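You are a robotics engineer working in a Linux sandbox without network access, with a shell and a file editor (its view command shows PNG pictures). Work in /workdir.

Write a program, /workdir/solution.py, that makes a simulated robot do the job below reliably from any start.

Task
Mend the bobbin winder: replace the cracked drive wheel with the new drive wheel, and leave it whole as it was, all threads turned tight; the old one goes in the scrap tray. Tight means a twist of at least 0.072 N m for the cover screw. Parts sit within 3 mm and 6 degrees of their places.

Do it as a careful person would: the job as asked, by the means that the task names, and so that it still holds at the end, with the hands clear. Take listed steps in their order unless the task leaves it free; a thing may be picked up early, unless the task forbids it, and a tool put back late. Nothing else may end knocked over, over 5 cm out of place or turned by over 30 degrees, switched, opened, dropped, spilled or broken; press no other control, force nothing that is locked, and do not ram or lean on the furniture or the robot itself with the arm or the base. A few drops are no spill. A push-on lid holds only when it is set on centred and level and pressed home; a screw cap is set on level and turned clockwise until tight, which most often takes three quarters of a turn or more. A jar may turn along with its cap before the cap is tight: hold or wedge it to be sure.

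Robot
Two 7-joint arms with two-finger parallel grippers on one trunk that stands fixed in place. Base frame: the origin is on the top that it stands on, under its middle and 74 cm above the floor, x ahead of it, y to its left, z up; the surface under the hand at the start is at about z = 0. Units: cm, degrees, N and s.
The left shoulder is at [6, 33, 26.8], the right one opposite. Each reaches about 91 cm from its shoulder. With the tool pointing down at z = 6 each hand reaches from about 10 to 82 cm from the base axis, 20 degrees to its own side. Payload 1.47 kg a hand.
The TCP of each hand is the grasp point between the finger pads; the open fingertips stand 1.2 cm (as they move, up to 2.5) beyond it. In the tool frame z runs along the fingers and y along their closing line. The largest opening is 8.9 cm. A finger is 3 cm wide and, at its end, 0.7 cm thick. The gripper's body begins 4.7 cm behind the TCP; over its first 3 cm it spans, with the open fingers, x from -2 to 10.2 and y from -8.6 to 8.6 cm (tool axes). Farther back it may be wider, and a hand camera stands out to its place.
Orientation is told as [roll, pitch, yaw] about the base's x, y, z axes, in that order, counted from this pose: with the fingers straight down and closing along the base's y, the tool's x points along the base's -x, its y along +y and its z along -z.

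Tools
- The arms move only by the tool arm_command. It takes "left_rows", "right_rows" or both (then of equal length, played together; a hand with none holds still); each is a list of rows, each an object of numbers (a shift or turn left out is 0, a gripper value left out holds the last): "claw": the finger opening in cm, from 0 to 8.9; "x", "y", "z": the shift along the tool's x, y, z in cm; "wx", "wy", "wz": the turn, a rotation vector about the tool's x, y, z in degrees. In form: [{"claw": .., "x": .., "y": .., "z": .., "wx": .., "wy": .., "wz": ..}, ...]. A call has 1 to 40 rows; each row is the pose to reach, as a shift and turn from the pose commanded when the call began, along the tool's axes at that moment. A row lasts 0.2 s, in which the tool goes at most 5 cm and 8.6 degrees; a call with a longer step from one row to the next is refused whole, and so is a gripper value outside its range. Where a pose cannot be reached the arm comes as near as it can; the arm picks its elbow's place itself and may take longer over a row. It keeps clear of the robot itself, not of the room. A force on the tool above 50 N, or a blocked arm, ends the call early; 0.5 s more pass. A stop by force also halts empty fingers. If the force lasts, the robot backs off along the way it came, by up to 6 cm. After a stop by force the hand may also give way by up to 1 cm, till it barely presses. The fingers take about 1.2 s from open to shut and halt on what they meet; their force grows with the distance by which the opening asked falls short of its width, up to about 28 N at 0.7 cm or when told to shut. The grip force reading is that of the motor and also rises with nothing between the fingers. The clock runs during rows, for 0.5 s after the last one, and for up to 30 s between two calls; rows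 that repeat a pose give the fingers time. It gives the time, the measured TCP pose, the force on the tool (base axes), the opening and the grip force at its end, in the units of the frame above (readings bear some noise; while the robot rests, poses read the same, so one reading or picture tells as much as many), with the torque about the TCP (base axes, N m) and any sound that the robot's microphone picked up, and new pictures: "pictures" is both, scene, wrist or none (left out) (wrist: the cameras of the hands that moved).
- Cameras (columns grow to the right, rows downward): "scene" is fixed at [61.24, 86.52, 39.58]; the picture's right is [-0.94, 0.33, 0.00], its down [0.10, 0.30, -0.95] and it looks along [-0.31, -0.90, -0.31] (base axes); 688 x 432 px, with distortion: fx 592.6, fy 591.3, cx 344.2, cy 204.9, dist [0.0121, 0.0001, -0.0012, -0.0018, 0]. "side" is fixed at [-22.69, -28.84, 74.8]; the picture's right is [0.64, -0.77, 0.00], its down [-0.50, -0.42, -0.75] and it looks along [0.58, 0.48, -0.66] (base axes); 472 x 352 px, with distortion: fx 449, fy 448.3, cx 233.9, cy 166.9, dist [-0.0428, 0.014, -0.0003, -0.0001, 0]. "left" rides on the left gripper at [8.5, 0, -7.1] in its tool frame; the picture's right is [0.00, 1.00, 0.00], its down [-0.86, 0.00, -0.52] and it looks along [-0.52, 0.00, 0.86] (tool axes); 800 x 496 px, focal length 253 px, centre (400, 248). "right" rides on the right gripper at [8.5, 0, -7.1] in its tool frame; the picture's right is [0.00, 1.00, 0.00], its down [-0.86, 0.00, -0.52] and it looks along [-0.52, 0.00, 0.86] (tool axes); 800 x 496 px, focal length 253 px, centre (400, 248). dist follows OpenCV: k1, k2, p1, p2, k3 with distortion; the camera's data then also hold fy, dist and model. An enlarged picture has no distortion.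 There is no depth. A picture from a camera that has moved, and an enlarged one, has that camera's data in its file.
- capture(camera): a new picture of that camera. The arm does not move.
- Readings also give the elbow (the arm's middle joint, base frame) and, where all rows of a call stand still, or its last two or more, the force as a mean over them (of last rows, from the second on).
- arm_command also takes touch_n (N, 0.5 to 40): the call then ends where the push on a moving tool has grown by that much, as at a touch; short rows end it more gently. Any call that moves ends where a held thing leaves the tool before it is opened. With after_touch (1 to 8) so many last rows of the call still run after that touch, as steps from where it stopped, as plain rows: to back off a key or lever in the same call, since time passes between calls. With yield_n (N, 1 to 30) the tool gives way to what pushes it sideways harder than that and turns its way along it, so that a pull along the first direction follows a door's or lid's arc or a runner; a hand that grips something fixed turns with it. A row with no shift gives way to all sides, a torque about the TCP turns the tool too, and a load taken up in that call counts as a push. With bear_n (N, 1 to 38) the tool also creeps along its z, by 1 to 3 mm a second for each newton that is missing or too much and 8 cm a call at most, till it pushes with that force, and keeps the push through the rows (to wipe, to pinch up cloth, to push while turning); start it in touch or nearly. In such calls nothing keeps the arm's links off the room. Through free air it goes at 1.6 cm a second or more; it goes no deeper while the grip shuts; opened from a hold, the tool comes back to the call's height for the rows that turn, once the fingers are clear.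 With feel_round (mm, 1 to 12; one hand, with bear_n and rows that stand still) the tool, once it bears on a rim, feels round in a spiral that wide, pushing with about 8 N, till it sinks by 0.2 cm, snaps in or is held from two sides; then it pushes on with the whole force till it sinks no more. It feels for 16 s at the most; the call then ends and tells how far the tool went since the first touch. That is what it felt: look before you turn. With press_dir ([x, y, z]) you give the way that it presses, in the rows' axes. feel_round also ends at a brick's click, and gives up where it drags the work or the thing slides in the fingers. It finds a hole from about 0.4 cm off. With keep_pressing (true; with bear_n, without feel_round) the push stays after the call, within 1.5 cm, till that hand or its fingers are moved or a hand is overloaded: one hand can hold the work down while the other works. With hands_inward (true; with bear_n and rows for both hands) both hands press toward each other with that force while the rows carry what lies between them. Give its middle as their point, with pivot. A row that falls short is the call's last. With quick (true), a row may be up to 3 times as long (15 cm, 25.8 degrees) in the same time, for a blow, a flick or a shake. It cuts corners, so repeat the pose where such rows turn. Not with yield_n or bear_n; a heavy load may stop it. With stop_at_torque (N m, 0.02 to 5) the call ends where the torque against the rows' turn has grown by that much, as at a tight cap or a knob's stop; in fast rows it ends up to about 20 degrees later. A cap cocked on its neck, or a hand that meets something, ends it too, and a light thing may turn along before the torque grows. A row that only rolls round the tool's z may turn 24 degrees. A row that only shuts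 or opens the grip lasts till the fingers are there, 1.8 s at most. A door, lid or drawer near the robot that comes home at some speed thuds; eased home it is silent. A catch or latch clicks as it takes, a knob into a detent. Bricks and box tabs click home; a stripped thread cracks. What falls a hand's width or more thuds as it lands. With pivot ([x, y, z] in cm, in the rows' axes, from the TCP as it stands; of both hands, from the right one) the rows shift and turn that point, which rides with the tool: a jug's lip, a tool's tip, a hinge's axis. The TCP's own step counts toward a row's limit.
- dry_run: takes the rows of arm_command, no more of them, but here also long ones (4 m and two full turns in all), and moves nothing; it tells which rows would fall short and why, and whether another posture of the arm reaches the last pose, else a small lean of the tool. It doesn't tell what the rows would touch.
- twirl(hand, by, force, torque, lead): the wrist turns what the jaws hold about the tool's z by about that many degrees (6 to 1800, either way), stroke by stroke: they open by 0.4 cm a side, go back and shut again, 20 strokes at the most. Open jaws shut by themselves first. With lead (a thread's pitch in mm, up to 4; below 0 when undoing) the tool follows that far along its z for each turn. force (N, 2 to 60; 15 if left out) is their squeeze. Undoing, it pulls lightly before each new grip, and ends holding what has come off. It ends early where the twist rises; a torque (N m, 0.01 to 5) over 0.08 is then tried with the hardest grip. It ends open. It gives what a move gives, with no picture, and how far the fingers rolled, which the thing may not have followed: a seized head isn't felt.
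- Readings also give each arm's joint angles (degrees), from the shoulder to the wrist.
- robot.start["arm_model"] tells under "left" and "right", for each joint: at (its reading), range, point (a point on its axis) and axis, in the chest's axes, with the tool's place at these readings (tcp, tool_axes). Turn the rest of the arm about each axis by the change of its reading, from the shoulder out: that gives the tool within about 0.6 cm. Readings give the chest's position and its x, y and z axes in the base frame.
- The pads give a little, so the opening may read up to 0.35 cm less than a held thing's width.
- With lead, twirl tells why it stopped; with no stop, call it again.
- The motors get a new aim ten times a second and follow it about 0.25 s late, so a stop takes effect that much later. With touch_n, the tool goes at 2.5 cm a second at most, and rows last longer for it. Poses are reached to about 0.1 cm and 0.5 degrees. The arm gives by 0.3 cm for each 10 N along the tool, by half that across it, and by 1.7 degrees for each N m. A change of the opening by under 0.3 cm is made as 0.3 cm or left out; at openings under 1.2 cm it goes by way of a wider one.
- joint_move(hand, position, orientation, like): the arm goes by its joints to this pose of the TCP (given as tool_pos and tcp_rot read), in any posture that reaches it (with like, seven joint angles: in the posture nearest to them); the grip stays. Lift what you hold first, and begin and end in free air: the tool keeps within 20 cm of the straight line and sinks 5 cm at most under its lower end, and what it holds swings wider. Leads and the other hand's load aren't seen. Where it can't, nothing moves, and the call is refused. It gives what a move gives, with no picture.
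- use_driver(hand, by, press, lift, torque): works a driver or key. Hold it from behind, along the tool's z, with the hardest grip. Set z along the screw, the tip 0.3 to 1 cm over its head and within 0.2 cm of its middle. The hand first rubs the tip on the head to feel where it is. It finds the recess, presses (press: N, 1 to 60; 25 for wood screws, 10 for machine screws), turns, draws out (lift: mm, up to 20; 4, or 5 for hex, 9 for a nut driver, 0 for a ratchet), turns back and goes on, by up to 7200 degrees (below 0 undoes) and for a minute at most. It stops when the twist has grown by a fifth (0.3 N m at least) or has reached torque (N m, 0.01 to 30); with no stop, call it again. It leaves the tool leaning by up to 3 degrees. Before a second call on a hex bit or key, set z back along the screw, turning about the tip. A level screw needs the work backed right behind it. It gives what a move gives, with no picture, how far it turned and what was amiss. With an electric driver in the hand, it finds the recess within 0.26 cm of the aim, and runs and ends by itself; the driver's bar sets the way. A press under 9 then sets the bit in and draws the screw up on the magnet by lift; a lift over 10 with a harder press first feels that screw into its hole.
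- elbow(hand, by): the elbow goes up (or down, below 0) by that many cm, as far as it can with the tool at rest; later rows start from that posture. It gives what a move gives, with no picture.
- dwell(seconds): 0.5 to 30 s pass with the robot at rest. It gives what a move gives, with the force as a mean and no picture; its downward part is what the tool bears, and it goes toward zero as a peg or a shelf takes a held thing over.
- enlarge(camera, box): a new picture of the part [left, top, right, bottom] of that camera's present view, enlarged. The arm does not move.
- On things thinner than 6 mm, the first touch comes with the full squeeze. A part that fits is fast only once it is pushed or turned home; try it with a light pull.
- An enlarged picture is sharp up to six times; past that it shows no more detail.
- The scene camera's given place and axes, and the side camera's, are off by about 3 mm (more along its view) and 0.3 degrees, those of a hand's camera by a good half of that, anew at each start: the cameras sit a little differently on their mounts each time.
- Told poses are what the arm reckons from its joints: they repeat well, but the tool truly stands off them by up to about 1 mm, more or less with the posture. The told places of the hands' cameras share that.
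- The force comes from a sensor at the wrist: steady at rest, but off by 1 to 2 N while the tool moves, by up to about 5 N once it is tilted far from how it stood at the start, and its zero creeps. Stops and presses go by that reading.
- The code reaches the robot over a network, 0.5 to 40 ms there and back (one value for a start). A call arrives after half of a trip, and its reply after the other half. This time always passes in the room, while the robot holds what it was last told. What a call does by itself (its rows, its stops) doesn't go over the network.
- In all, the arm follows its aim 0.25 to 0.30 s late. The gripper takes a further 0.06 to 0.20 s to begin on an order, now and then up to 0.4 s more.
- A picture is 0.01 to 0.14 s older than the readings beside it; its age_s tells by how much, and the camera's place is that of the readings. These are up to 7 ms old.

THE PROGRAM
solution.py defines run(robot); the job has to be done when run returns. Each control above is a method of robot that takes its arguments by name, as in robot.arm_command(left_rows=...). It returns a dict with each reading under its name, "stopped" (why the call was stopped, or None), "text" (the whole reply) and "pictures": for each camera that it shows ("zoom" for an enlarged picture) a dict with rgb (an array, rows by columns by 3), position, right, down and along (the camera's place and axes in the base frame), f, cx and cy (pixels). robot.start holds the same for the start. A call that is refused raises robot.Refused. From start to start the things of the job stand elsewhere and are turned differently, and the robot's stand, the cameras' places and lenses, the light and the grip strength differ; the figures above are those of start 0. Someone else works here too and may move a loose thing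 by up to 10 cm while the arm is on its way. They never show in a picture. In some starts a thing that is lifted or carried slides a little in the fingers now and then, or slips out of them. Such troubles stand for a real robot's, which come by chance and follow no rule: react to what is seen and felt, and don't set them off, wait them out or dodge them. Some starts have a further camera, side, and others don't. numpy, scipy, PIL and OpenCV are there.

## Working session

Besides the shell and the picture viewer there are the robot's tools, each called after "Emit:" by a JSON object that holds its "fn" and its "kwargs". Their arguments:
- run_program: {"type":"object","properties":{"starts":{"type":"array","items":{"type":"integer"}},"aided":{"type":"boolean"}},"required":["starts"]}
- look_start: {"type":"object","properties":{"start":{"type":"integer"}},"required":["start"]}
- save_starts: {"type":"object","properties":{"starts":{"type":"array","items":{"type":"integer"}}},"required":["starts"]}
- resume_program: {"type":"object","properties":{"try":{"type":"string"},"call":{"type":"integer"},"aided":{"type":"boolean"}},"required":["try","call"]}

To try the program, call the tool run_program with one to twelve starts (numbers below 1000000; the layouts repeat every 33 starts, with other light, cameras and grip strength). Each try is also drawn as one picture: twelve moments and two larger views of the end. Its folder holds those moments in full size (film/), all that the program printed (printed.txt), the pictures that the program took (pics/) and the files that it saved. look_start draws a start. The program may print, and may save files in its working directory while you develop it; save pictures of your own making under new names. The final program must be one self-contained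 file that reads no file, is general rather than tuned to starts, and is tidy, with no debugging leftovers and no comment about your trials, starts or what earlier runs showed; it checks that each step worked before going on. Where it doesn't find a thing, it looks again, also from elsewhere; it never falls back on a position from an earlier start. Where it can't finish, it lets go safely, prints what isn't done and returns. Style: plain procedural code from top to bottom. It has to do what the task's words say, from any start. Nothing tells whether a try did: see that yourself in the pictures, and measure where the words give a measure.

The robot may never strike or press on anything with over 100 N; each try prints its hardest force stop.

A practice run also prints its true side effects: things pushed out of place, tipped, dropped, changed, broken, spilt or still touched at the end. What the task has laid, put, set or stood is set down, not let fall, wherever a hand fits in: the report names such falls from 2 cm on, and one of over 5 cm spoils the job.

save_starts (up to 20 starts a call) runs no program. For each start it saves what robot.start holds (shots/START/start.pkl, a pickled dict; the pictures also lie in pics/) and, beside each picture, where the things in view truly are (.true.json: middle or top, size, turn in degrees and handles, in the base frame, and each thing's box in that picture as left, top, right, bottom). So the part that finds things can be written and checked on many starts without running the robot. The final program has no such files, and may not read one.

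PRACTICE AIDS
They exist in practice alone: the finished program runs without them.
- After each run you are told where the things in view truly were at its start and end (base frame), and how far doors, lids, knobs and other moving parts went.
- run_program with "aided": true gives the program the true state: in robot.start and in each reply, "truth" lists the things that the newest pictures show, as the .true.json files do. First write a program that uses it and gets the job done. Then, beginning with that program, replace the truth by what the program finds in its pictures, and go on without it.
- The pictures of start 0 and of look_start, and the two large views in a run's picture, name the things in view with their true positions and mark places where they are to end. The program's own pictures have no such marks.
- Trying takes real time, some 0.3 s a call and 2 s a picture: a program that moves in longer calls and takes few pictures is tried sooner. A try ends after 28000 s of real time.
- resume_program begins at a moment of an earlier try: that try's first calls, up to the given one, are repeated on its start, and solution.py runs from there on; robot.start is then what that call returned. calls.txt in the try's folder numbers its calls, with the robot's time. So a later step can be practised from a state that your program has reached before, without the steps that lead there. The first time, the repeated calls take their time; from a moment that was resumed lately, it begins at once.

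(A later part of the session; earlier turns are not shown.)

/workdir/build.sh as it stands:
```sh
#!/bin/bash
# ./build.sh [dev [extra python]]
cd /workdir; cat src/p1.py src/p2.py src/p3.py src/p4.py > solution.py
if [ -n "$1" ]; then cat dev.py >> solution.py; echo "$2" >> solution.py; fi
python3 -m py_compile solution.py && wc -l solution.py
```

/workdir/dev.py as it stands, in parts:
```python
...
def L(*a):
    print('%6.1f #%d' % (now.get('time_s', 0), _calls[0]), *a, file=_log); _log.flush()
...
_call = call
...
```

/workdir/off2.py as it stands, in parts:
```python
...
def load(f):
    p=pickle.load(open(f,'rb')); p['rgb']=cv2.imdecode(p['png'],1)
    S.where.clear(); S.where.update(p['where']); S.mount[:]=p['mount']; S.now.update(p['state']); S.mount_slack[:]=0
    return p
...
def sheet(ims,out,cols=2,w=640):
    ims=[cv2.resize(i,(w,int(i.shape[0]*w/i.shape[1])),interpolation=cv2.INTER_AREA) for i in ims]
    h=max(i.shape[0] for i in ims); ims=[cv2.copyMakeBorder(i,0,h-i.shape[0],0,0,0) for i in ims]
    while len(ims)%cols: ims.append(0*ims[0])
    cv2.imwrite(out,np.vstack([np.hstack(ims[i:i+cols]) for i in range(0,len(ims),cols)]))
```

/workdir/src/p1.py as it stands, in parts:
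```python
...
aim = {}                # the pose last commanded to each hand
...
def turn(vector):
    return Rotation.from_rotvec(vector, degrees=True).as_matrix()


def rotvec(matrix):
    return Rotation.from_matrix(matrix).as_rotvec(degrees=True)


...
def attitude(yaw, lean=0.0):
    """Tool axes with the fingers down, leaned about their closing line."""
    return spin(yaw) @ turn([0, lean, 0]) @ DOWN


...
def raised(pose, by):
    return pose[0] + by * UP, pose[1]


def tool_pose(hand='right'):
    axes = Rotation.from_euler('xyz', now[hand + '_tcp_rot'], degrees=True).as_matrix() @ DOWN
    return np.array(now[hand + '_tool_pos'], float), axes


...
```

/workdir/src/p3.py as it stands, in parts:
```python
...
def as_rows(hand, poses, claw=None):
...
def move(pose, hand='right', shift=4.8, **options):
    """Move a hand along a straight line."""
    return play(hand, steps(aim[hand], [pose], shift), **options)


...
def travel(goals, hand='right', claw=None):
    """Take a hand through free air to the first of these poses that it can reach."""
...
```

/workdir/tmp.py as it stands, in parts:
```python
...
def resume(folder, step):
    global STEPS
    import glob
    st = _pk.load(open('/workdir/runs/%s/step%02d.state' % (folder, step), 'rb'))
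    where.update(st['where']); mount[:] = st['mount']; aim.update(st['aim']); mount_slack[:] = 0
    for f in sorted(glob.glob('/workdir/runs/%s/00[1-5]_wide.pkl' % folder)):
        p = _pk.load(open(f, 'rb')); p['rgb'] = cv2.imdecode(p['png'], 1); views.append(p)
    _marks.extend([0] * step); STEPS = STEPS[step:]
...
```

View /workdir/v/a.png

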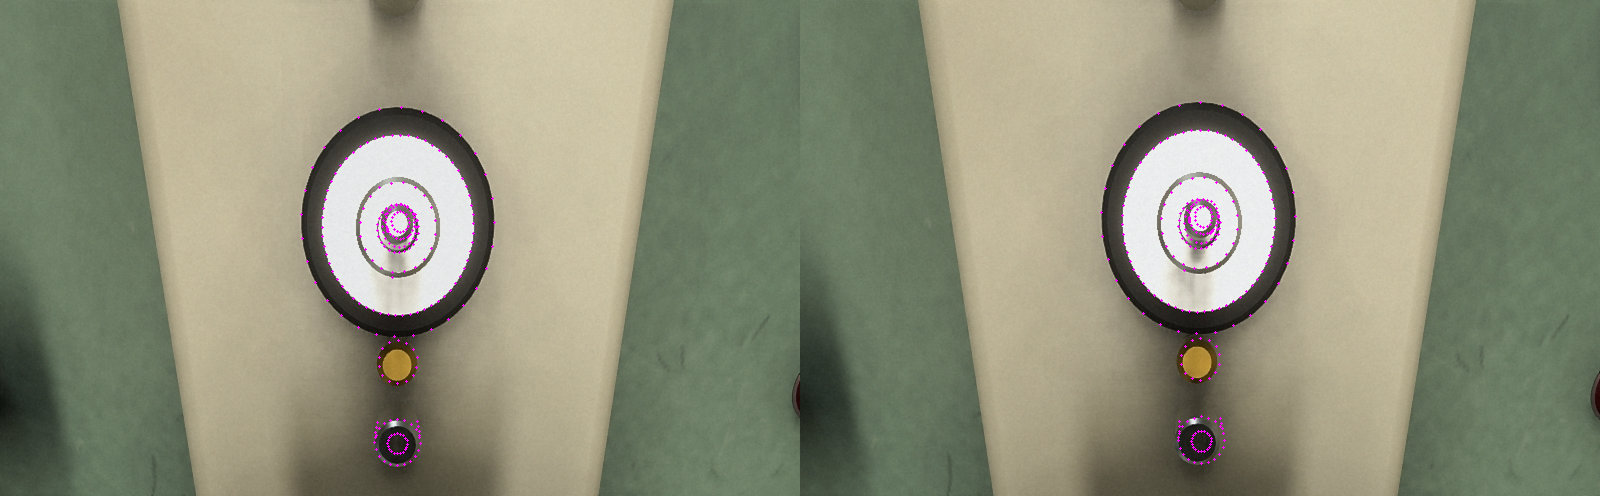

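```bash
cd /workdir && cat > exp3.py <<'EOF'
def take(name):
    rng = np.random.default_rng(0)
    for base, yaw in (([18.6, 4.2, 20.], -89.), ([31.6, -16.8, 12.], 178.)):
        goal = np.array(base), attitude(yaw)
        travel([goal])
        def err(g):
            at, ax = tool_pose(); return np.r_[at - g[0], rotvec(ax @ g[1].T)]
        for trial in range(6):
            move((goal[0] + np.r_[rng.normal(0, .2, 2), 0.5], goal[1] @ turn(rng.normal(0, .3, 3))))
            cmd = goal; out = []
            for it in range(4):
                _call('arm_command', right_rows=as_rows('right', [cmd])); aim['right'] = cmd
                e = err(goal); out.append(e)
                if it < 3: cmd = cmd[0] - .7 * e[:3], turn(-.7 * e[3:]) @ cmd[1]
            for dz in (.17, .34):
                low = raised(cmd, -dz)
                _call('arm_command', right_rows=as_rows('right', [low])); aim['right'] = low
                out.append(err(raised(goal, -dz)))
            L('EXP', ' | '.join('%+.2f %+.2f %+.2f;%+.1f %+.1f %+.1f' % tuple(e) for e in out))
    raise ValueError
resume('025_start0', 10)
EOF
./build.sh dev "$(cat exp3.py)"; cat > cal8.py <<'EOF'
from off2 import *
ims=[]
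for f in ['025_start0/005','025_start8/005']:
    fs=sorted(glob.glob('runs/'+f[:-3]+'*_winder.pkl'))[:4]; print(fs)
    p=load(fs[2]); ims.append(p['rgb'][...,::-1].copy())
sheet(ims,'v/a.png',2,800)
EOF
python3 cal8.py
```

```text
1405 solution.py
['runs/025_start0/005_winder.pkl', 'runs/025_start0/006_winder.pkl', 'runs/025_start0/007_winder.pkl', 'runs/025_start0/008_winder.pkl']
['runs/025_start8/005_winder.pkl', 'runs/025_start8/006_winder.pkl', 'runs/025_start8/007_winder.pkl', 'runs/025_start8/008_winder.pkl']
```

Emit:
{"fn": "resume_program", "kwargs": {"try": "025_start0", "call": 220}}

```text
start 0: the program ran to its end; ended at 384 s after 88 calls; force stops 0; side effects: none; picture: runs/027_start0/film.png
truly, at the start (base frame, cm): bobbin winder middle [18.6, 1.2, 5.5], turned -88.0 degrees; new drive wheel middle [41.3, 9.1, 1.1], turned -4.0 degrees; wheel cover middle [18.5, 4.2, 6.9], turned -88.0 degrees; bobbin middle [18.5, 4.2, 10.0], turned -88.0 degrees; cover screw middle [18.4, 8.6, 8.0], turned -88.0 degrees; bobbin collar middle [18.5, 4.2, 9.0], turned -88.0 degrees; scrap top [35.8, 27.7, 0.4], turned -109.0 degrees; leaflet middle [56.7, 11.9, 13.3], turned -93.0 degrees; scrap tray middle [35.8, 27.7, 1.1], turned -109.0 degrees; cross screwdriver middle [34.1, -24.1, 7.8], turned -90.0 degrees
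truly, at the end (base frame, cm): bobbin winder middle [18.6, 1.2, 5.5], turned -88.0 degrees; new drive wheel middle [18.5, 4.2, 6.9], turned 2.0 degrees; wheel cover middle [49.5, -22.8, 1.5], turned -160.0 degrees; bobbin middle [33.5, 0.2, 0.6], turned -107.0 degrees; bobbin collar middle [31.6, 9.1, 0.5], turned 108.0 degrees; cracked drive wheel middle [35.7, 27.7, 1.5], turned -96.0 degrees; scrap top [35.8, 27.7, 0.4], turned -109.0 degrees; cross screwdriver middle [33.9, -24.1, 7.8], turned -64.0 degrees; leaflet middle [56.7, 11.9, 13.3], turned -93.0 degrees
Traceback (most recent call last):
  File "solution.py", line 1373, in run
    try: _run(_Robot(robot))
         ~~~~^^^^^^^^^^^^^^^
  File "solution.py", line 1293, in run
    attempt(*step)
    ~~~~~~~^^^^^^^
  File "solution.py", line 1363, in attempt
    return _attempt(*step)
  File "solution.py", line 1256, in attempt
    get(thing)
    ~~~^^^^^^^
  File "solution.py", line 1234, in get
    take(name)
    ~~~~^^^^^^
  File "solution.py", line 1404, in take
    raise ValueError
ValueError

t 383.8 cpu 0
```

```bash
cd /workdir && grep EXP runs/027_start0/log.txt | cut -c13-; tail -3 runs/027_start0/log.txt
```

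```text
P +0.01 +0.02 -0.03;+0.0 -0.2 -0.1 | +0.01 +0.00 -0.02;+0.0 -0.1 -0.1 | +0.01 +0.01 -0.02;+0.0 -0.2 -0.1 | -0.02 +0.00 +0.09;+0.2 +0.3 +0.5 | -0.01 -0.02 +0.04;+0.1 +0.3 +0.4 | +0.00 -0.01 +0.00;+0.1 +0.3 +0.4
P -0.06 +0.06 +0.01;+0.1 -0.2 -0.1 | +0.02 -0.07 -0.02;+0.1 -0.2 -0.1 | +0.03 +0.01 -0.03;+0.1 -0.2 -0.1 | +0.03 +0.02 -0.04;-0.2 +0.5 +0.4 | +0.01 +0.03 +0.04;-0.2 +0.5 +0.4 | +0.03 +0.03 -0.01;-0.2 +0.5 +0.4
P +0.01 +0.06 +0.02;+0.1 -0.2 -0.1 | -0.04 -0.07 -0.08;+0.1 -0.2 -0.0 | -0.03 +0.04 +0.02;-0.3 -0.0 -0.1 | +0.04 -0.01 -0.01;+0.1 +0.2 +0.3 | +0.05 +0.02 -0.01;-0.0 +0.1 +0.2 | +0.04 -0.04 +0.00;-0.0 +0.1 +0.2
P -0.03 +0.02 -0.07;+0.1 +0.1 +0.2 | -0.01 +0.03 -0.04;+0.1 +0.1 +0.1 | -0.02 +0.00 +0.06;+0.0 -0.4 -0.4 | +0.03 +0.02 +0.01;+0.2 +0.1 +0.1 | +0.02 +0.00 -0.01;+0.1 +0.1 +0.1 | +0.01 +0.01 -0.04;+0.1 +0.1 +0.1
P +0.02 -0.01 -0.01;+0.1 +0.1 +0.1 | +0.03 -0.01 +0.00;+0.1 +0.1 +0.1 | +0.03 -0.01 +0.00;+0.1 +0.1 +0.1 | -0.08 +0.01 -0.04;-0.1 -0.4 +0.1 | -0.09 +0.01 +0.05;-0.1 -0.3 +0.1 | -0.10 +0.03 -0.03;-0.1 -0.3 +0.1
P +0.04 -0.01 -0.03;+0.1 +0.1 +0.1 | +0.03 -0.02 -0.02;+0.1 +0.1 +0.1 | -0.09 +0.01 -0.02;+0.1 +0.1 +0.1 | +0.01 -0.04 -0.01;+0.0 -0.4 -0.4 | +0.00 +0.00 +0.01;-0.1 -0.4 -0.4 | +0.01 -0.01 -0.02;-0.1 -0.4 -0.4
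XP +0.02 +0.04 +0.00;-0.2 -0.1 -0.0 | +0.02 +0.04 +0.01;-0.1 -0.1 -0.0 | +0.03 +0.02 +0.00;+0.5 +0.2 -0.0 | -0.04 -0.09 +0.00;-0.1 -0.1 -0.0 | -0.05 -0.08 -0.07;-0.1 -0.1 -0.0 | -0.04 -0.07 -0.03;-0.2 -0.1 -0.0
XP +0.03 +0.03 -0.01;-0.2 -0.1 -0.0 | +0.02 +0.02 -0.02;-0.1 -0.1 -0.0 | +0.02 +0.02 -0.02;+0.5 +0.2 -0.0 | +0.01 +0.02 -0.03;-0.1 -0.1 -0.0 | -0.01 -0.09 +0.04;-0.1 -0.1 -0.0 | +0.02 -0.08 -0.03;-0.2 -0.1 -0.0
XP +0.03 -0.05 +0.00;+0.3 -0.2 +0.0 | +0.04 +0.01 -0.02;-0.2 -0.1 -0.0 | -0.03 +0.07 -0.04;-0.1 -0.1 -0.0 | +0.00 -0.07 +0.07;+0.0 +0.4 +0.0 | +0.00 -0.05 +0.02;+0.0 +0.4 +0.0 | +0.04 -0.02 -0.05;+0.0 +0.4 +0.0
XP +0.05 +0.03 +0.02;+0.2 +0.1 +0.1 | +0.05 +0.02 +0.02;+0.2 +0.1 -0.0 | -0.11 -0.09 -0.01;-0.0 -0.3 +0.0 | +0.05 +0.06 +0.01;-0.3 +0.3 +0.0 | +0.05 +0.03 -0.09;-0.3 +0.3 +0.0 | +0.06 +0.05 +0.00;-0.3 +0.3 +0.0
XP +0.01 -0.03 +0.00;+0.1 +0.2 -0.1 | +0.00 -0.02 +0.01;+0.2 +0.1 -0.0 | +0.03 +0.09 +0.02;-0.0 -0.4 -0.1 | +0.00 -0.03 -0.01;+0.1 +0.1 -0.0 | +0.01 -0.04 -0.05;+0.1 +0.1 -0.0 | +0.00 -0.03 +0.02;+0.1 +0.1 -0.0
XP -0.05 -0.03 +0.02;+0.2 +0.1 -0.1 | -0.04 -0.01 +0.04;+0.3 -0.0 -0.1 | +0.12 +0.08 -0.08;-0.3 +0.2 -0.1 | +0.00 -0.01 +0.04;-0.0 -0.2 +0.2 | +0.02 -0.01 -0.01;-0.1 -0.1 +0.2 | -0.03 +0.00 +0.02;-0.1 -0.1 +0.2
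ValueError

 383.8 #16 END [0, 0, 0, 0, 0, 0, 0, 0, 0, 0, 317]
```

```bash
cd /workdir && ls && wc -l src/*.py && cat src/p1.py
```

```text
__pycache__
build.sh
cal1.py
cal2.py
cal3.py
cal4.py
cal5.py
cal6.py
cal7.py
cal8.py
camchk.py
col.py
dev.py
ed.py
ex0.py
exp.py
exp1.py
exp2.py
exp3.py
lg.sh
lib0.py
mont.py
mot.py
off.py
off2.py
pics
runs
shots
solution.py
src
start0
survey.py
survey.txt
survey2.py
t1.py
t2.py
t3.py
tmp.py
tsurvey.py
v
vis.py
  260 src/p1.py
  217 src/p2.py
  235 src/p3.py
  586 src/p4.py
 1298 total
"""Mend the bobbin winder: take it apart, swap the drive wheel, and put it together again.

The right hand does the work and looks with its own camera before every grasp and every fit.
The left hand holds the winder down while the collar is pulled. Units: cm, degrees, N, N m.
A pose is a pair of a position and a rotation matrix in the base frame.
"""
import itertools

import cv2
import numpy as np
from scipy.spatial.transform import Rotation

UP = np.array([0.0, 0.0, 1.0])
ZERO = np.zeros(3)
LEVEL = np.eye(3)
DOWN = np.diag([-1.0, 1.0, -1.0])
BASE = {'left': np.array([6.0, 33.0, 0.0]), 'right': np.array([6.0, -33.0, 0.0])}
LENS_PLACE = np.array([8.5, 0.0, -7.1])
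LENS_AXES = np.array([[0.0, -0.856, -0.517], [1.0, 0.0, 0.0], [0.0, -0.517, 0.856]])

SPINDLE_TIP = 11.0
SCREWS = {'first screw': 4.4, 'second screw': -4.4}
PITCH = 0.07
SEAT = {'old wheel': 5.82, 'new wheel': 5.82, 'cover': 5.5, 'collar': 8.54, 'bobbin': 9.39, 'driver': 0.5}
HEAD_TIGHT, HEAD_FREE = 8.8, 9.25    # heights of a screw's top
RECESS = 0.36
STAND_TOP = 3.98
TRAY_FLOOR = 0.4
TIGHT = 0.15                        # the twist to reach: twice what counts as tight
GOOD_MATCH, FAIR_MATCH = 0.65, 0.45   # shares of a thing's edges that a picture has to show
TRIES = 6
LOOKOUTS = [(0, 32), (50, 32), (-35, 32), (25, 48), (75, 36, -40), (10, 24)]
PROBES = [0.055 * k ** 0.5 * np.array([np.cos(2.4 * k), np.sin(2.4 * k), 0]) for k in range(2, 22)]

now = {}                # the newest readings, and the robot itself
aim = {}                # the pose last commanded to each hand
where = {}              # for each thing, what it rests on or is held by, and its pose on that
views = []              # the first wide pictures of the table
mount = np.zeros(6)     # how the right camera sits off its told place: shift, then turn
mount_slack = np.full(6, 0.2)


class Mishap(Exception):
    """A step did not work out."""


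# ---------------------------------------------------------------- geometry

def unit(v):
    return v / np.linalg.norm(v, axis=-1, keepdims=True)


def turn(vector):
    return Rotation.from_rotvec(vector, degrees=True).as_matrix()


def rotvec(matrix):
    return Rotation.from_matrix(matrix).as_rotvec(degrees=True)


def spin(angle):
    return turn([0, 0, angle])


def wrap(angle):
    return (angle + 180) % 360 - 180


def heading(v):
    return np.degrees(np.arctan2(v[1], v[0]))


def span(a, b):
    """Distance between two points, seen from above."""
    return float(np.hypot(a[0] - b[0], a[1] - b[1]))


def at_height(p, z):
    return np.array([p[0], p[1], z], float)


def attitude(yaw, lean=0.0):
    """Tool axes with the fingers down, leaned about their closing line."""
    return spin(yaw) @ turn([0, lean, 0]) @ DOWN


def yaw_of(axes):
    return heading(axes[:, 1]) - 90


def fingertip(width):
    """How far the fingertips stand beyond the TCP at this opening."""
    return np.sqrt(5.5 ** 2 - (width / 2 - 0.9) ** 2) - 3.0


def compose(a, b):
    return a[0] + a[1] @ b[0], a[1] @ b[1]


def inverse(a):
    return -a[0] @ a[1], a[1].T


def raised(pose, by):
    return pose[0] + by * UP, pose[1]


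def tool_pose(hand='right'):
    axes = Rotation.from_euler('xyz', now[hand + '_tcp_rot'], degrees=True).as_matrix() @ DOWN
    return np.array(now[hand + '_tool_pos'], float), axes


def pose_of(name, changes=()):
    """A thing's pose in the base frame, with trial changes to it and to what it rests on."""
    if name in ('table', 'hand'):
        return tool_pose() if name == 'hand' else (ZERO, LEVEL)
    support, at, axes = where[name]
    if name in changes:
        at, axes = at + changes[name][:3], turn(changes[name][3:]) @ axes
    return compose(pose_of(support, changes), (at, axes))


def attach(name, support, pose=None):
    """Note that a thing now rests on this support, at this pose in the base frame."""
    where[name] = (support, *compose(inverse(pose_of(support)), pose or pose_of(name)))


def family(name):
    """A thing and all that rests on it."""
    return [name] + [member for other in where if where[other][0] == name for member in family(other)]


def in_hand():
    return next((name for name in where if where[name][0] == 'hand'), None)


# ---------------------------------------------------------------- shapes of the things

def lathe(at, axes, profile, rings=(), sides=()):
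    """A round solid; rings (r, z, points) and sides (r, z0, z1, points) are its visible edges."""
    return dict(at=at, axes=axes, profile=np.array(profile, float), rings=rings, sides=sides)


def block(at, axes, low, high, edges=False):
    return dict(at=at, axes=axes, low=np.array(low, float), high=np.array(high, float), edges=edges)


def bobbin(at, axes):
    profile = [(1.283, 0), (1.283, 0.14), (1.177, 0.141), (1.177, 1.069), (1.283, 1.07), (1.283, 1.16)]
    rings = [(1.283, 0.14, 40), (1.283, 1.07, 40), (1.283, 1.161, 50), (0.314, 1.161, 20)]
    return [lathe(at, axes, profile, rings)]


def collar(at, axes):
    profile = [(1.511, 0.02), (1.511, 0.826), (1.465, 0.889)]
    rings = [(1.511, 0.02, 50), (1.511, 0.826, 50), (1.465, 0.89, 30), (0.305, 0.89, 24)]
    return [lathe(at, axes, profile, rings, [(1.511, 0.2, 0.7, 3)])]


def wheel(at, axes):
    profile = [(2, 0), (2.2, 0.2), (2.2, 0.7), (2, 0.9), (0.9, 0.911), (0.9, 2), (0.8, 2.1)]
    rings = [(2.2, 0.2, 50), (2.2, 0.7, 30), (1.712, 0.912, 60), (0.8, 2.101, 20), (0.433, 2.101, 24)]
    return [lathe(at, axes, profile, rings, [(0.9, 1.1, 1.9, 4)])]


def cover(at, axes):
    return [block(at, axes, [-5.41, -2.9, 0], [5.41, 2.9, 2.9], True),
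            lathe(at, axes, [(0.48, 2.8), (0.48, 2.9)], [(0.48, 2.901, 16)])]


def screw(at, axes):
    """A screw's head, with its origin in the middle of the top face."""
    return [lathe(at, axes, [(0.44, -0.38), (0.44, -0.09), (0.345, 0)],
                  [(0.44, -0.38, 24), (0.44, -0.09, 30), (0.28, 0.001, 20)])]


def driver(at, axes):
    """The screwdriver, with its origin at the tip."""
    profile = [(0.06, 0), (0.24, 0.35), (0.24, 1.1), (0.3, 1.413), (0.3, 6.969), (0.59, 6.97),
               (1.257, 7.471), (1.257, 14.1), (1.1, 14.45)]
    rings = [(0.3, 1.413, 30), (1.257, 7.471, 50), (1.103, 14.451, 50)]
    return [lathe(at, axes, profile, rings, [(0.3, 1.6, 6, 20), (1.292, 7.9, 13.7, 14)])]


def stand(at, axes):
    """The screwdriver's stand, with its origin on the table under the screwdriver's hole."""
    holes = [lathe(at + x * axes[:, 0], axes, [(r, 3.9), (r, STAND_TOP)], [(r, STAND_TOP + 0.001, 24)])
             for x, r in ((0, 0.376), (-3.5, 0.312), (-6, 0.312))]
    return [block(at, axes, [-7.49, -2.48, 0], [2.5, 2.48, STAND_TOP], True), *holes]


def winder(at, axes):
    """The bare winder, with its origin on the table under the spindle."""
    def place(x, y):
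        return at + axes @ [x, y, 0]
    spindle = lathe(at, axes, [(0.35, 5.5), (0.35, 8.5), (0.25, 8.52), (0.25, 10.9), (0.15, 11)],
                    [(0.25, 10.9, 24), (0.15, 11.001, 16), (0.35, 8.5, 20)], [(0.25, 8.7, 10.7, 10)])
    posts = [lathe(place(x, 0), axes, [(0.55, 5.5), (0.55, 8.02), (0.45, 8.12)],
                   [(0.238, 8.121, 20), (0.55, 8.02, 20)], [(0.55, 6, 7.8, 4)]) for x in SCREWS.values()]
    pinion = lathe(place(2.755, 0), axes, [(0.48, 5.5), (0.48, 6.77)], [(0.48, 6.771, 14)])
    return [spindle, *posts, pinion, block(at, axes, [-7, -6, 0], [13, 6, 5.49])]


def fingers(at, axes):
    half, tip = now['right_width'] / 2, fingertip(now['right_width']) + 0.05
    return [block(at, axes, [-1.55, half - 0.05, -5], [1.55, half + 1.3, tip]),
            block(at, axes, [-1.55, -half - 1.3, -5], [1.55, 0.05 - half, tip])]


SHAPE = {'bobbin': bobbin, 'collar': collar, 'old wheel': wheel, 'new wheel': wheel, 'cover': cover,
         'first screw': screw, 'second screw': screw, 'driver': driver, 'stand': stand, 'winder': winder}

# How each thing looks from above: patches of (colour, height, middle, half size, from, to), where
# from and to bound the distance from the rectangle of that half size.
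ROUND = (0, 0)
SIGNS = {
    'winder': [('cream', 5.5, (3, 0), (10, 6), -1.6, -0.3), ('table', 5.5, (3, 0), (10, 6), 0.4, 2),
               ('red', 5.6, (10.2, 3), ROUND, -1, 1.4)],
    'tray': [('red', 1.6, ROUND, (5.5, 4.5), -2.5, 0), ('not red', 1.6, ROUND, (5.5, 4.5), 0.4, 1.5),
             ('table', 1.6, ROUND, (5.5, 4.5), 0.4, 2.5)],
    'stand': [('yellow', 15, ROUND, ROUND, -1, 1.1), ('yellow', 8.3, ROUND, ROUND, -1, 1.1),
              ('wood', STAND_TOP, (-2.5, 0), (5, 2.5), -3, 0),
              ('table', STAND_TOP, (-2.5, 0), (5, 2.5), 0.4, 2)],
    'leaflet': [('table', 0, (0, -1.5), (21, 1.4), -2, 0), ('not table', 0, (0, 1.5), (21, 1.4), -2, 0),
                ('not table', 0, (0, 9.6), (21, 9.6), -10, 0), ('table', 0, (0, 9.6), (21, 9.6), 0, 3)],
    'new wheel': [('dark', 0.7, ROUND, ROUND, 1.7, 2.2), ('not table', 0.9, ROUND, ROUND, -1, 2),
                  ('not dark', 1.3, ROUND, ROUND, -1, 1.4), ('table', 0.6, ROUND, ROUND, 2.6, 3.4)],
    'old wheel': [('wood', 0.8, ROUND, ROUND, 1.7, 2.2), ('not red', 1.3, ROUND, ROUND, -1, 1.4),
                  ('not wood', 0.6, ROUND, ROUND, 2.6, 3.4)],
    'cover': [('grey', 2.9, ROUND, (5.4, 2.9), -2, 0), ('not grey', 2.9, ROUND, (5.4, 2.9), 0.2, 1),
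              ('table', 2.9, ROUND, (5.4, 2.9), 1, 2.5)],
    'collar': [('blue', 0.8, ROUND, ROUND, 0.5, 1.5), ('not blue', 0.6, ROUND, ROUND, 1.8, 2.5)],
    'bobbin': [('not table', 1.1, ROUND, ROUND, 0.4, 1.25), ('not blue', 1.1, ROUND, ROUND, -1, 1.25),
               ('table', 0.7, ROUND, ROUND, 1.7, 2.5)],
}
HEADINGS = {'winder': range(0, 360, 4), 'tray': range(0, 180, 6), 'stand': range(0, 360, 8),
            'leaflet': range(0, 360, 3), 'cover': range(0, 180, 4)}


# The room that each thing takes: boxes of (middle, half size, height).
BULK = {
    'winder': [((3, 0), (10, 6), 5.5), (ROUND, (0.3, 0.3), SPINDLE_TIP), (ROUND, (5, 0.6), 8.2)],
    'pins': [((10.2, 3), (0.4, 0.4), 11), ((10.2, -3), (1, 1), 9.5)],
    'cover': [(ROUND, (5.4, 2.9), 3.4)],
    'collar': [(ROUND, (1.4, 1.4), 0.9)],
    'bobbin': [(ROUND, (1.2, 1.2), 1.2)],
    'old wheel': [(ROUND, (2, 2), 2.1)],
    'new wheel': [(ROUND, (2, 2), 2.1)],
    'driver': [(ROUND, (1.3, 1.3), 14.6)],
    'stand': [((-2.5, 0), (5, 2.5), STAND_TOP), ((-2.5, 0), (7.5, 1.5), 0.7)],
    'tray': [(ROUND, (5.5, 4.5), 2.2)],
    'leaflet': [((0, 9.65), (21, 9.65), 26.5)],
    'wall': [((0, 50), (200, 50), 200)],
}

# How each thing is held: its width, the fingertips' height over its foot, and the opening beforehand.
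GRIP = {'bobbin': (2.56, 0.22, 4.6), 'collar': (3.0, 0.16, 4.8), 'cover': (5.8, 1.0, 8.0),
        'old wheel': (1.8, 1.1, 3.4), 'new wheel': (1.8, 1.1, 3.4), 'driver': (2.6, 9.8, 5.0)}
```

```bash
cd /workdir && cat src/p2.py
```

```text
# ---------------------------------------------------------------- finding things by colour

def camera(picture, change=0):
    """The camera of a picture; the right one is corrected by what is known of its mount."""
    offset = (mount + change) * (picture['hand'] == 'right')
    u, _, vt = np.linalg.svd(np.column_stack([picture['right'], picture['down'], picture['along']]))
    axes = u @ vt
    return dict(eye=picture['position'] + axes @ offset[:3], axes=axes @ turn(offset[3:]), f=picture['f'],
                middle=np.array([picture['cx'], picture['cy']]) - 0.5, size=picture['rgb'].shape[1::-1])


def project(cam, points):
    d = (points - cam['eye']) @ cam['axes']
    return cam['middle'] + cam['f'] * d[..., :2] / np.maximum(d[..., 2:], 1e-3)


def sample(image, pixels, border=cv2.BORDER_REPLICATE):
    flat = np.clip(pixels, -9, 9999).astype(np.float32).reshape(len(pixels), -1, 2)
    values = cv2.remap(image, flat, None, cv2.INTER_LINEAR, borderMode=border)
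    return values.reshape(pixels.shape[:-1] + image.shape[2:])


def colours(picture):
    """How much each pixel is of each named colour, judged against the green of the table."""
    if 'colours' not in picture:
        r, g, b = np.log(cv2.GaussianBlur(picture['rgb'].astype(np.float32), (0, 0), 0.8) + 3).transpose(2, 0, 1)
        u, v = r - g, b - g
        counts, us, vs = np.histogram2d(u[g > 3.5], v[g > 3.5], 40, [[-0.44, -0.04]] * 2)
        counts = cv2.GaussianBlur(counts, (0, 0), 1.5)
        peaks = (counts == cv2.dilate(counts, np.ones((7, 7)))) * counts
        i, j = np.unravel_index((peaks * us[:-1, None] ** 4 * vs[:-1] ** 2).argmax(), counts.shape)
        u, v = u - np.float32(us[i] + 0.005), v - np.float32(vs[j] + 0.005)
        off = np.hypot(u, v)
        light = g - (np.median(g[off < 0.04]) if (off < 0.04).any() else np.median(g))

        def above(x, limit, soft):
            return np.clip((x - limit) / soft + 0.5, 0, 1)
        picture['colours'] = {
            'table': above(-off, -0.085, 0.06),
            'dark': above(-light, 0.45, 0.4) * above(-u, -0.4, 0.1),
            'cream': above(-np.hypot(u - 0.2, v - 0.04), -0.1, 0.06) * above(light, -0.1, 0.3),
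            'grey': above(-np.hypot(u - 0.12, v - 0.17), -0.11, 0.06),
            'red': above(u, 0.5, 0.2) * above(v, -0.16, 0.1),
            'wood': above(u, 0.34, 0.1) * above(-v, 0.05, 0.08) * above(v, -0.65, 0.2),
            'yellow': above(-v, 0.35, 0.2) * above(-u, -0.5, 0.1),
            'blue': above(v - u, 0.45, 0.2)}
    return picture['colours']


def grid(middle, reach, step):
    """Places on the table within a square around the middle."""
    line = np.arange(-round(reach / step), round(reach / step) + 1) * step
    x, y = np.meshgrid(middle[0] + line, middle[1] + line, indexing='ij')
    return np.dstack([x, y, 0 * x])


def plan(pictures, kind, places):
    """How much each place shows a colour in any of the pictures, or with 'not', in none."""
    found = np.max([sample(colours(picture)[kind.split()[-1]], project(camera(picture), places), cv2.BORDER_CONSTANT)
                    for picture in pictures], axis=0)
    return 1 - found if kind.startswith('not') else found


def box_distance(local, middle, half):
    d = np.abs(local[..., :2] - middle) - half
    return np.linalg.norm(np.maximum(d, 0), axis=-1) + np.minimum(d.max(-1), 0)


def search(pictures, name, middle, reach, floor=0.0):
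    """The best match of a thing's colour patches near the middle, as (score, pose)."""
    size = max(np.hypot(*np.abs(mid) + half) + far for _, _, mid, half, _, far in SIGNS[name])
    step = float(np.clip(size / 26, 0.2, 1.0))
    places, stamp = grid(middle, reach + size, step), grid(ROUND, size, step)
    maps = [plan(pictures, kind, places + (floor + z) * UP) for kind, z, *_ in SIGNS[name]]
    near = np.hypot(places[..., 0] - middle[0], places[..., 1] - middle[1]) < reach
    best = -1.0, None
    for yaw in HEADINGS.get(name, [0]):
        score = near.astype(np.float32)
        for found, (_, _, mid, half, inner, outer) in zip(maps, SIGNS[name]):
            d = box_distance(stamp @ spin(yaw), mid, half)
            patch = np.clip(np.minimum(d - inner, outer - d) / step + 0.5, 0, 1).astype(np.float32)
            score *= cv2.filter2D(found, -1, patch / patch.sum())
        k = np.unravel_index(score.argmax(), score.shape)
        if score[k] > best[0]:
            best = float(score[k]), (places[k] + floor * UP, spin(yaw))
    return best


# ---------------------------------------------------------------- measuring things by their edges

def outline(solid, eye):
    """Points on a solid's edges, with the edges' directions."""
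    points, along = [np.zeros((0, 3))], [np.zeros((0, 3))]
    for r, z, n in solid.get('rings', ()):
        a = np.linspace(0, 2 * np.pi, n, endpoint=False)
        points.append(np.c_[r * np.cos(a), r * np.sin(a), np.full(n, z)])
        along.append(np.c_[-np.sin(a), np.cos(a), np.zeros(n)])
    ex, ey, _ = (eye - solid['at']) @ solid['axes']
    for r, z0, z1, n in solid.get('sides', ()):
        for side in (-1, 1):
            a = np.arctan2(ey, ex) + side * np.arccos(r / max(r, np.hypot(ex, ey)))
            points.append(np.c_[np.full(n, r * np.cos(a)), np.full(n, r * np.sin(a)), np.linspace(z0, z1, n)])
            along.append(np.tile(UP, (n, 1)))
    if solid.get('edges'):
        (x0, y0, z0), (x1, y1, z1) = solid['low'], solid['high']
        corners = [(x0, y0), (x1, y0), (x1, y1), (x0, y1)]
        for i, corner in enumerate(corners):
            for a, b, n in (((*corners[i - 1], z1), (*corner, z1), 30 if i % 2 else 24),
                            ((*corners[i - 1], z0), (*corner, z0), 14), ((*corner, z0), (*corner, z1), 5)):
                points.append(np.linspace(a, b, n + 2)[1:-1])
                along.append(np.tile(unit(np.subtract(b, a)), (n, 1)))
    return solid['at'] + np.vstack(points) @ solid['axes'].T, np.vstack(along) @ solid['axes'].T


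def outlines(names, eye, changes=()):
    """The edge points of these things, with their directions and the name of the thing for each."""
    parts = [(*outline(solid, eye), name)
             for name in names if name in SHAPE for solid in SHAPE[name](*pose_of(name, changes))]
    points, along, owners = zip(*parts)
    return np.vstack(points), np.vstack(along), np.repeat(owners, [len(part) for part in points])


def inside(solid, points):
    q = (points - solid['at']) @ solid['axes']
    if 'profile' in solid:
        r, z = solid['profile'].T
        return np.hypot(q[..., 0], q[..., 1]) < np.interp(q[..., 2], z, r, 0, 0) - 0.004
    return np.all((q > solid['low'] + 0.004) & (q < solid['high'] - 0.004), axis=-1)


def visible(solids, points, cam):
    depths = np.r_[np.arange(0.03, 1, 0.04), np.arange(1, 4, 0.08), np.arange(4, 18, 0.25)]
    rays = points[:, None] + unit(cam['eye'] - points)[:, None] * depths[:, None]
    pixels = project(cam, points)
    clear = np.all((pixels > 4) & (pixels < np.array(cam['size']) - 5), axis=1)
    for solid in solids:
        clear[clear] = ~inside(solid, rays[clear]).any(1)
    return clear


def nearest_edges(picture, pixels, tangents, reach):
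    """For each pixel, how far across its edge the picture has one, and how clear that one is."""
    if 'tone' not in picture:
        tone = cv2.GaussianBlur(np.sqrt(picture['rgb'].astype(np.float32) / 255 + 0.01), (0, 0), 0.9)
        picture['tone'] = tone
        picture['grain'] = float(np.median(np.linalg.norm(tone[2::5, ::5] - tone[:-2:5, ::5], axis=-1)) / 2)
    normals = tangents @ [[0, 1], [-1, 0]]
    d = np.arange(-reach - 1, reach + 1.01, 0.5)
    line = pixels[:, None, None] + d[:, None, None] * normals[:, None, None]
    values = sample(picture['tone'], line + np.array([[-2], [0], [2]]) * tangents[:, None, None]).mean(2)
    d, slope = d[3:-3], np.linalg.norm(values[:, 4:] - values[:, :-4], axis=-1) / 2
    before, here, after = slope[:, :-2], slope[:, 1:-1], slope[:, 2:]
    peak = (here >= before) & (here > after)
    k = np.arange(len(pixels)), np.argmax(peak * np.sqrt(here) * np.exp(-0.8 * (d / reach) ** 2), axis=1)
    shift = 0.25 * (after[k] - before[k]) / (np.abs(2 * here[k] - before[k] - after[k]) + 1e-9)
    clearness = peak[k] * np.clip((here[k] - picture['grain']) / 0.016, 0, 1) ** 2
    return d[k[1]] + np.clip(shift, -0.25, 0.25), clearness, normals


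def motions(name, points, owners, cam, changes):
    """How the edge points move, as the camera sees them, with each of a thing's six freedoms."""
    if name == 'mount':
        origin, frame, share = cam['eye'], cam['axes'], -1
    else:
        origin, frame = pose_of(name, changes)[0], pose_of(where[name][0], changes)[1]
        share = np.isin(owners, family(name))[:, None]
    return ([share * axis + 0 * points for axis in frame.T]
            + [share * np.cross(np.radians(axis), points - origin) for axis in frame.T])


def fit(pictures, slacks, start=ZERO, reaches=(0.35, 0.2, 0.12, 0.07, 0.04)):
    """Adjust the poses of things until their edges lie on those of the pictures.

    slacks tells for each thing how far it may be off in shift and turn; start is a first shift for
    the first of them. Returns the changes, and for each thing the share of its edges that was found.
    """
    names = [name for name in slacks if name != 'mount']
    prior = (np.concatenate(list(slacks.values())) + 1e-4) ** -2
    x = np.r_[start, np.zeros(len(prior) - 3)]
    changes = dict(zip(slacks, x.reshape(-1, 6)))
    for reach in reaches:
        solids = [solid for name in where if name in SHAPE for solid in SHAPE[name](*pose_of(name, changes))]
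        rows = []
        for picture in pictures:
            cam = camera(picture, changes.get('mount', 0))
            points, along, owners = outlines(names, cam['eye'], changes)
            clear = visible(solids + picture['fingers'], points, cam)
            if clear.sum() < 10:
                return changes, dict.fromkeys(names + ['all'], 0.0)
            points, along, owners = points[clear], along[clear], owners[clear]
            pixels = project(cam, points)
            tangents = unit(project(cam, points + 0.01 * along) - pixels + 1e-9)
            window = max(3, round(reach * cam['f'] / np.linalg.norm(points.mean(0) - cam['eye'])))
            gap, weight, normals = nearest_edges(picture, pixels, tangents, window)
            moves = np.array([move for name in slacks for move in motions(name, points, owners, cam, changes)])
            slopes = ((project(cam, points + 1e-3 * moves) - pixels) * normals).sum(-1).T / 1e-3
            rows.append((slopes, gap, weight, owners))
        slopes, gaps, weights, owners = map(np.concatenate, zip(*rows))
        step = 0 * x
        for scale in np.geomspace(window, max(0.8, window / 5), 6):
            w = weights / (1 + ((gaps - slopes @ step) / scale) ** 2) ** 2 / (4 * scale ** 2)
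            step = np.linalg.solve(slopes.T @ (slopes * w[:, None]) + np.diag(prior), slopes.T @ (w * gaps) - prior * x)
        x += step
    found = (weights > 0.03) & (np.abs(gaps - slopes @ step) < 1.5)
    shares = {name: found[owners == name].sum() / max(12, np.sum(owners == name)) for name in names}
    return changes, dict(shares, all=found.sum() / max(40, len(found)))


def adopt(changes):
    for name, change in changes.items():
        if name == 'mount':
            mount[:] += change
        else:
            support, at, axes = where[name]
            where[name] = support, at + change[:3], turn(change[3:]) @ axes
```

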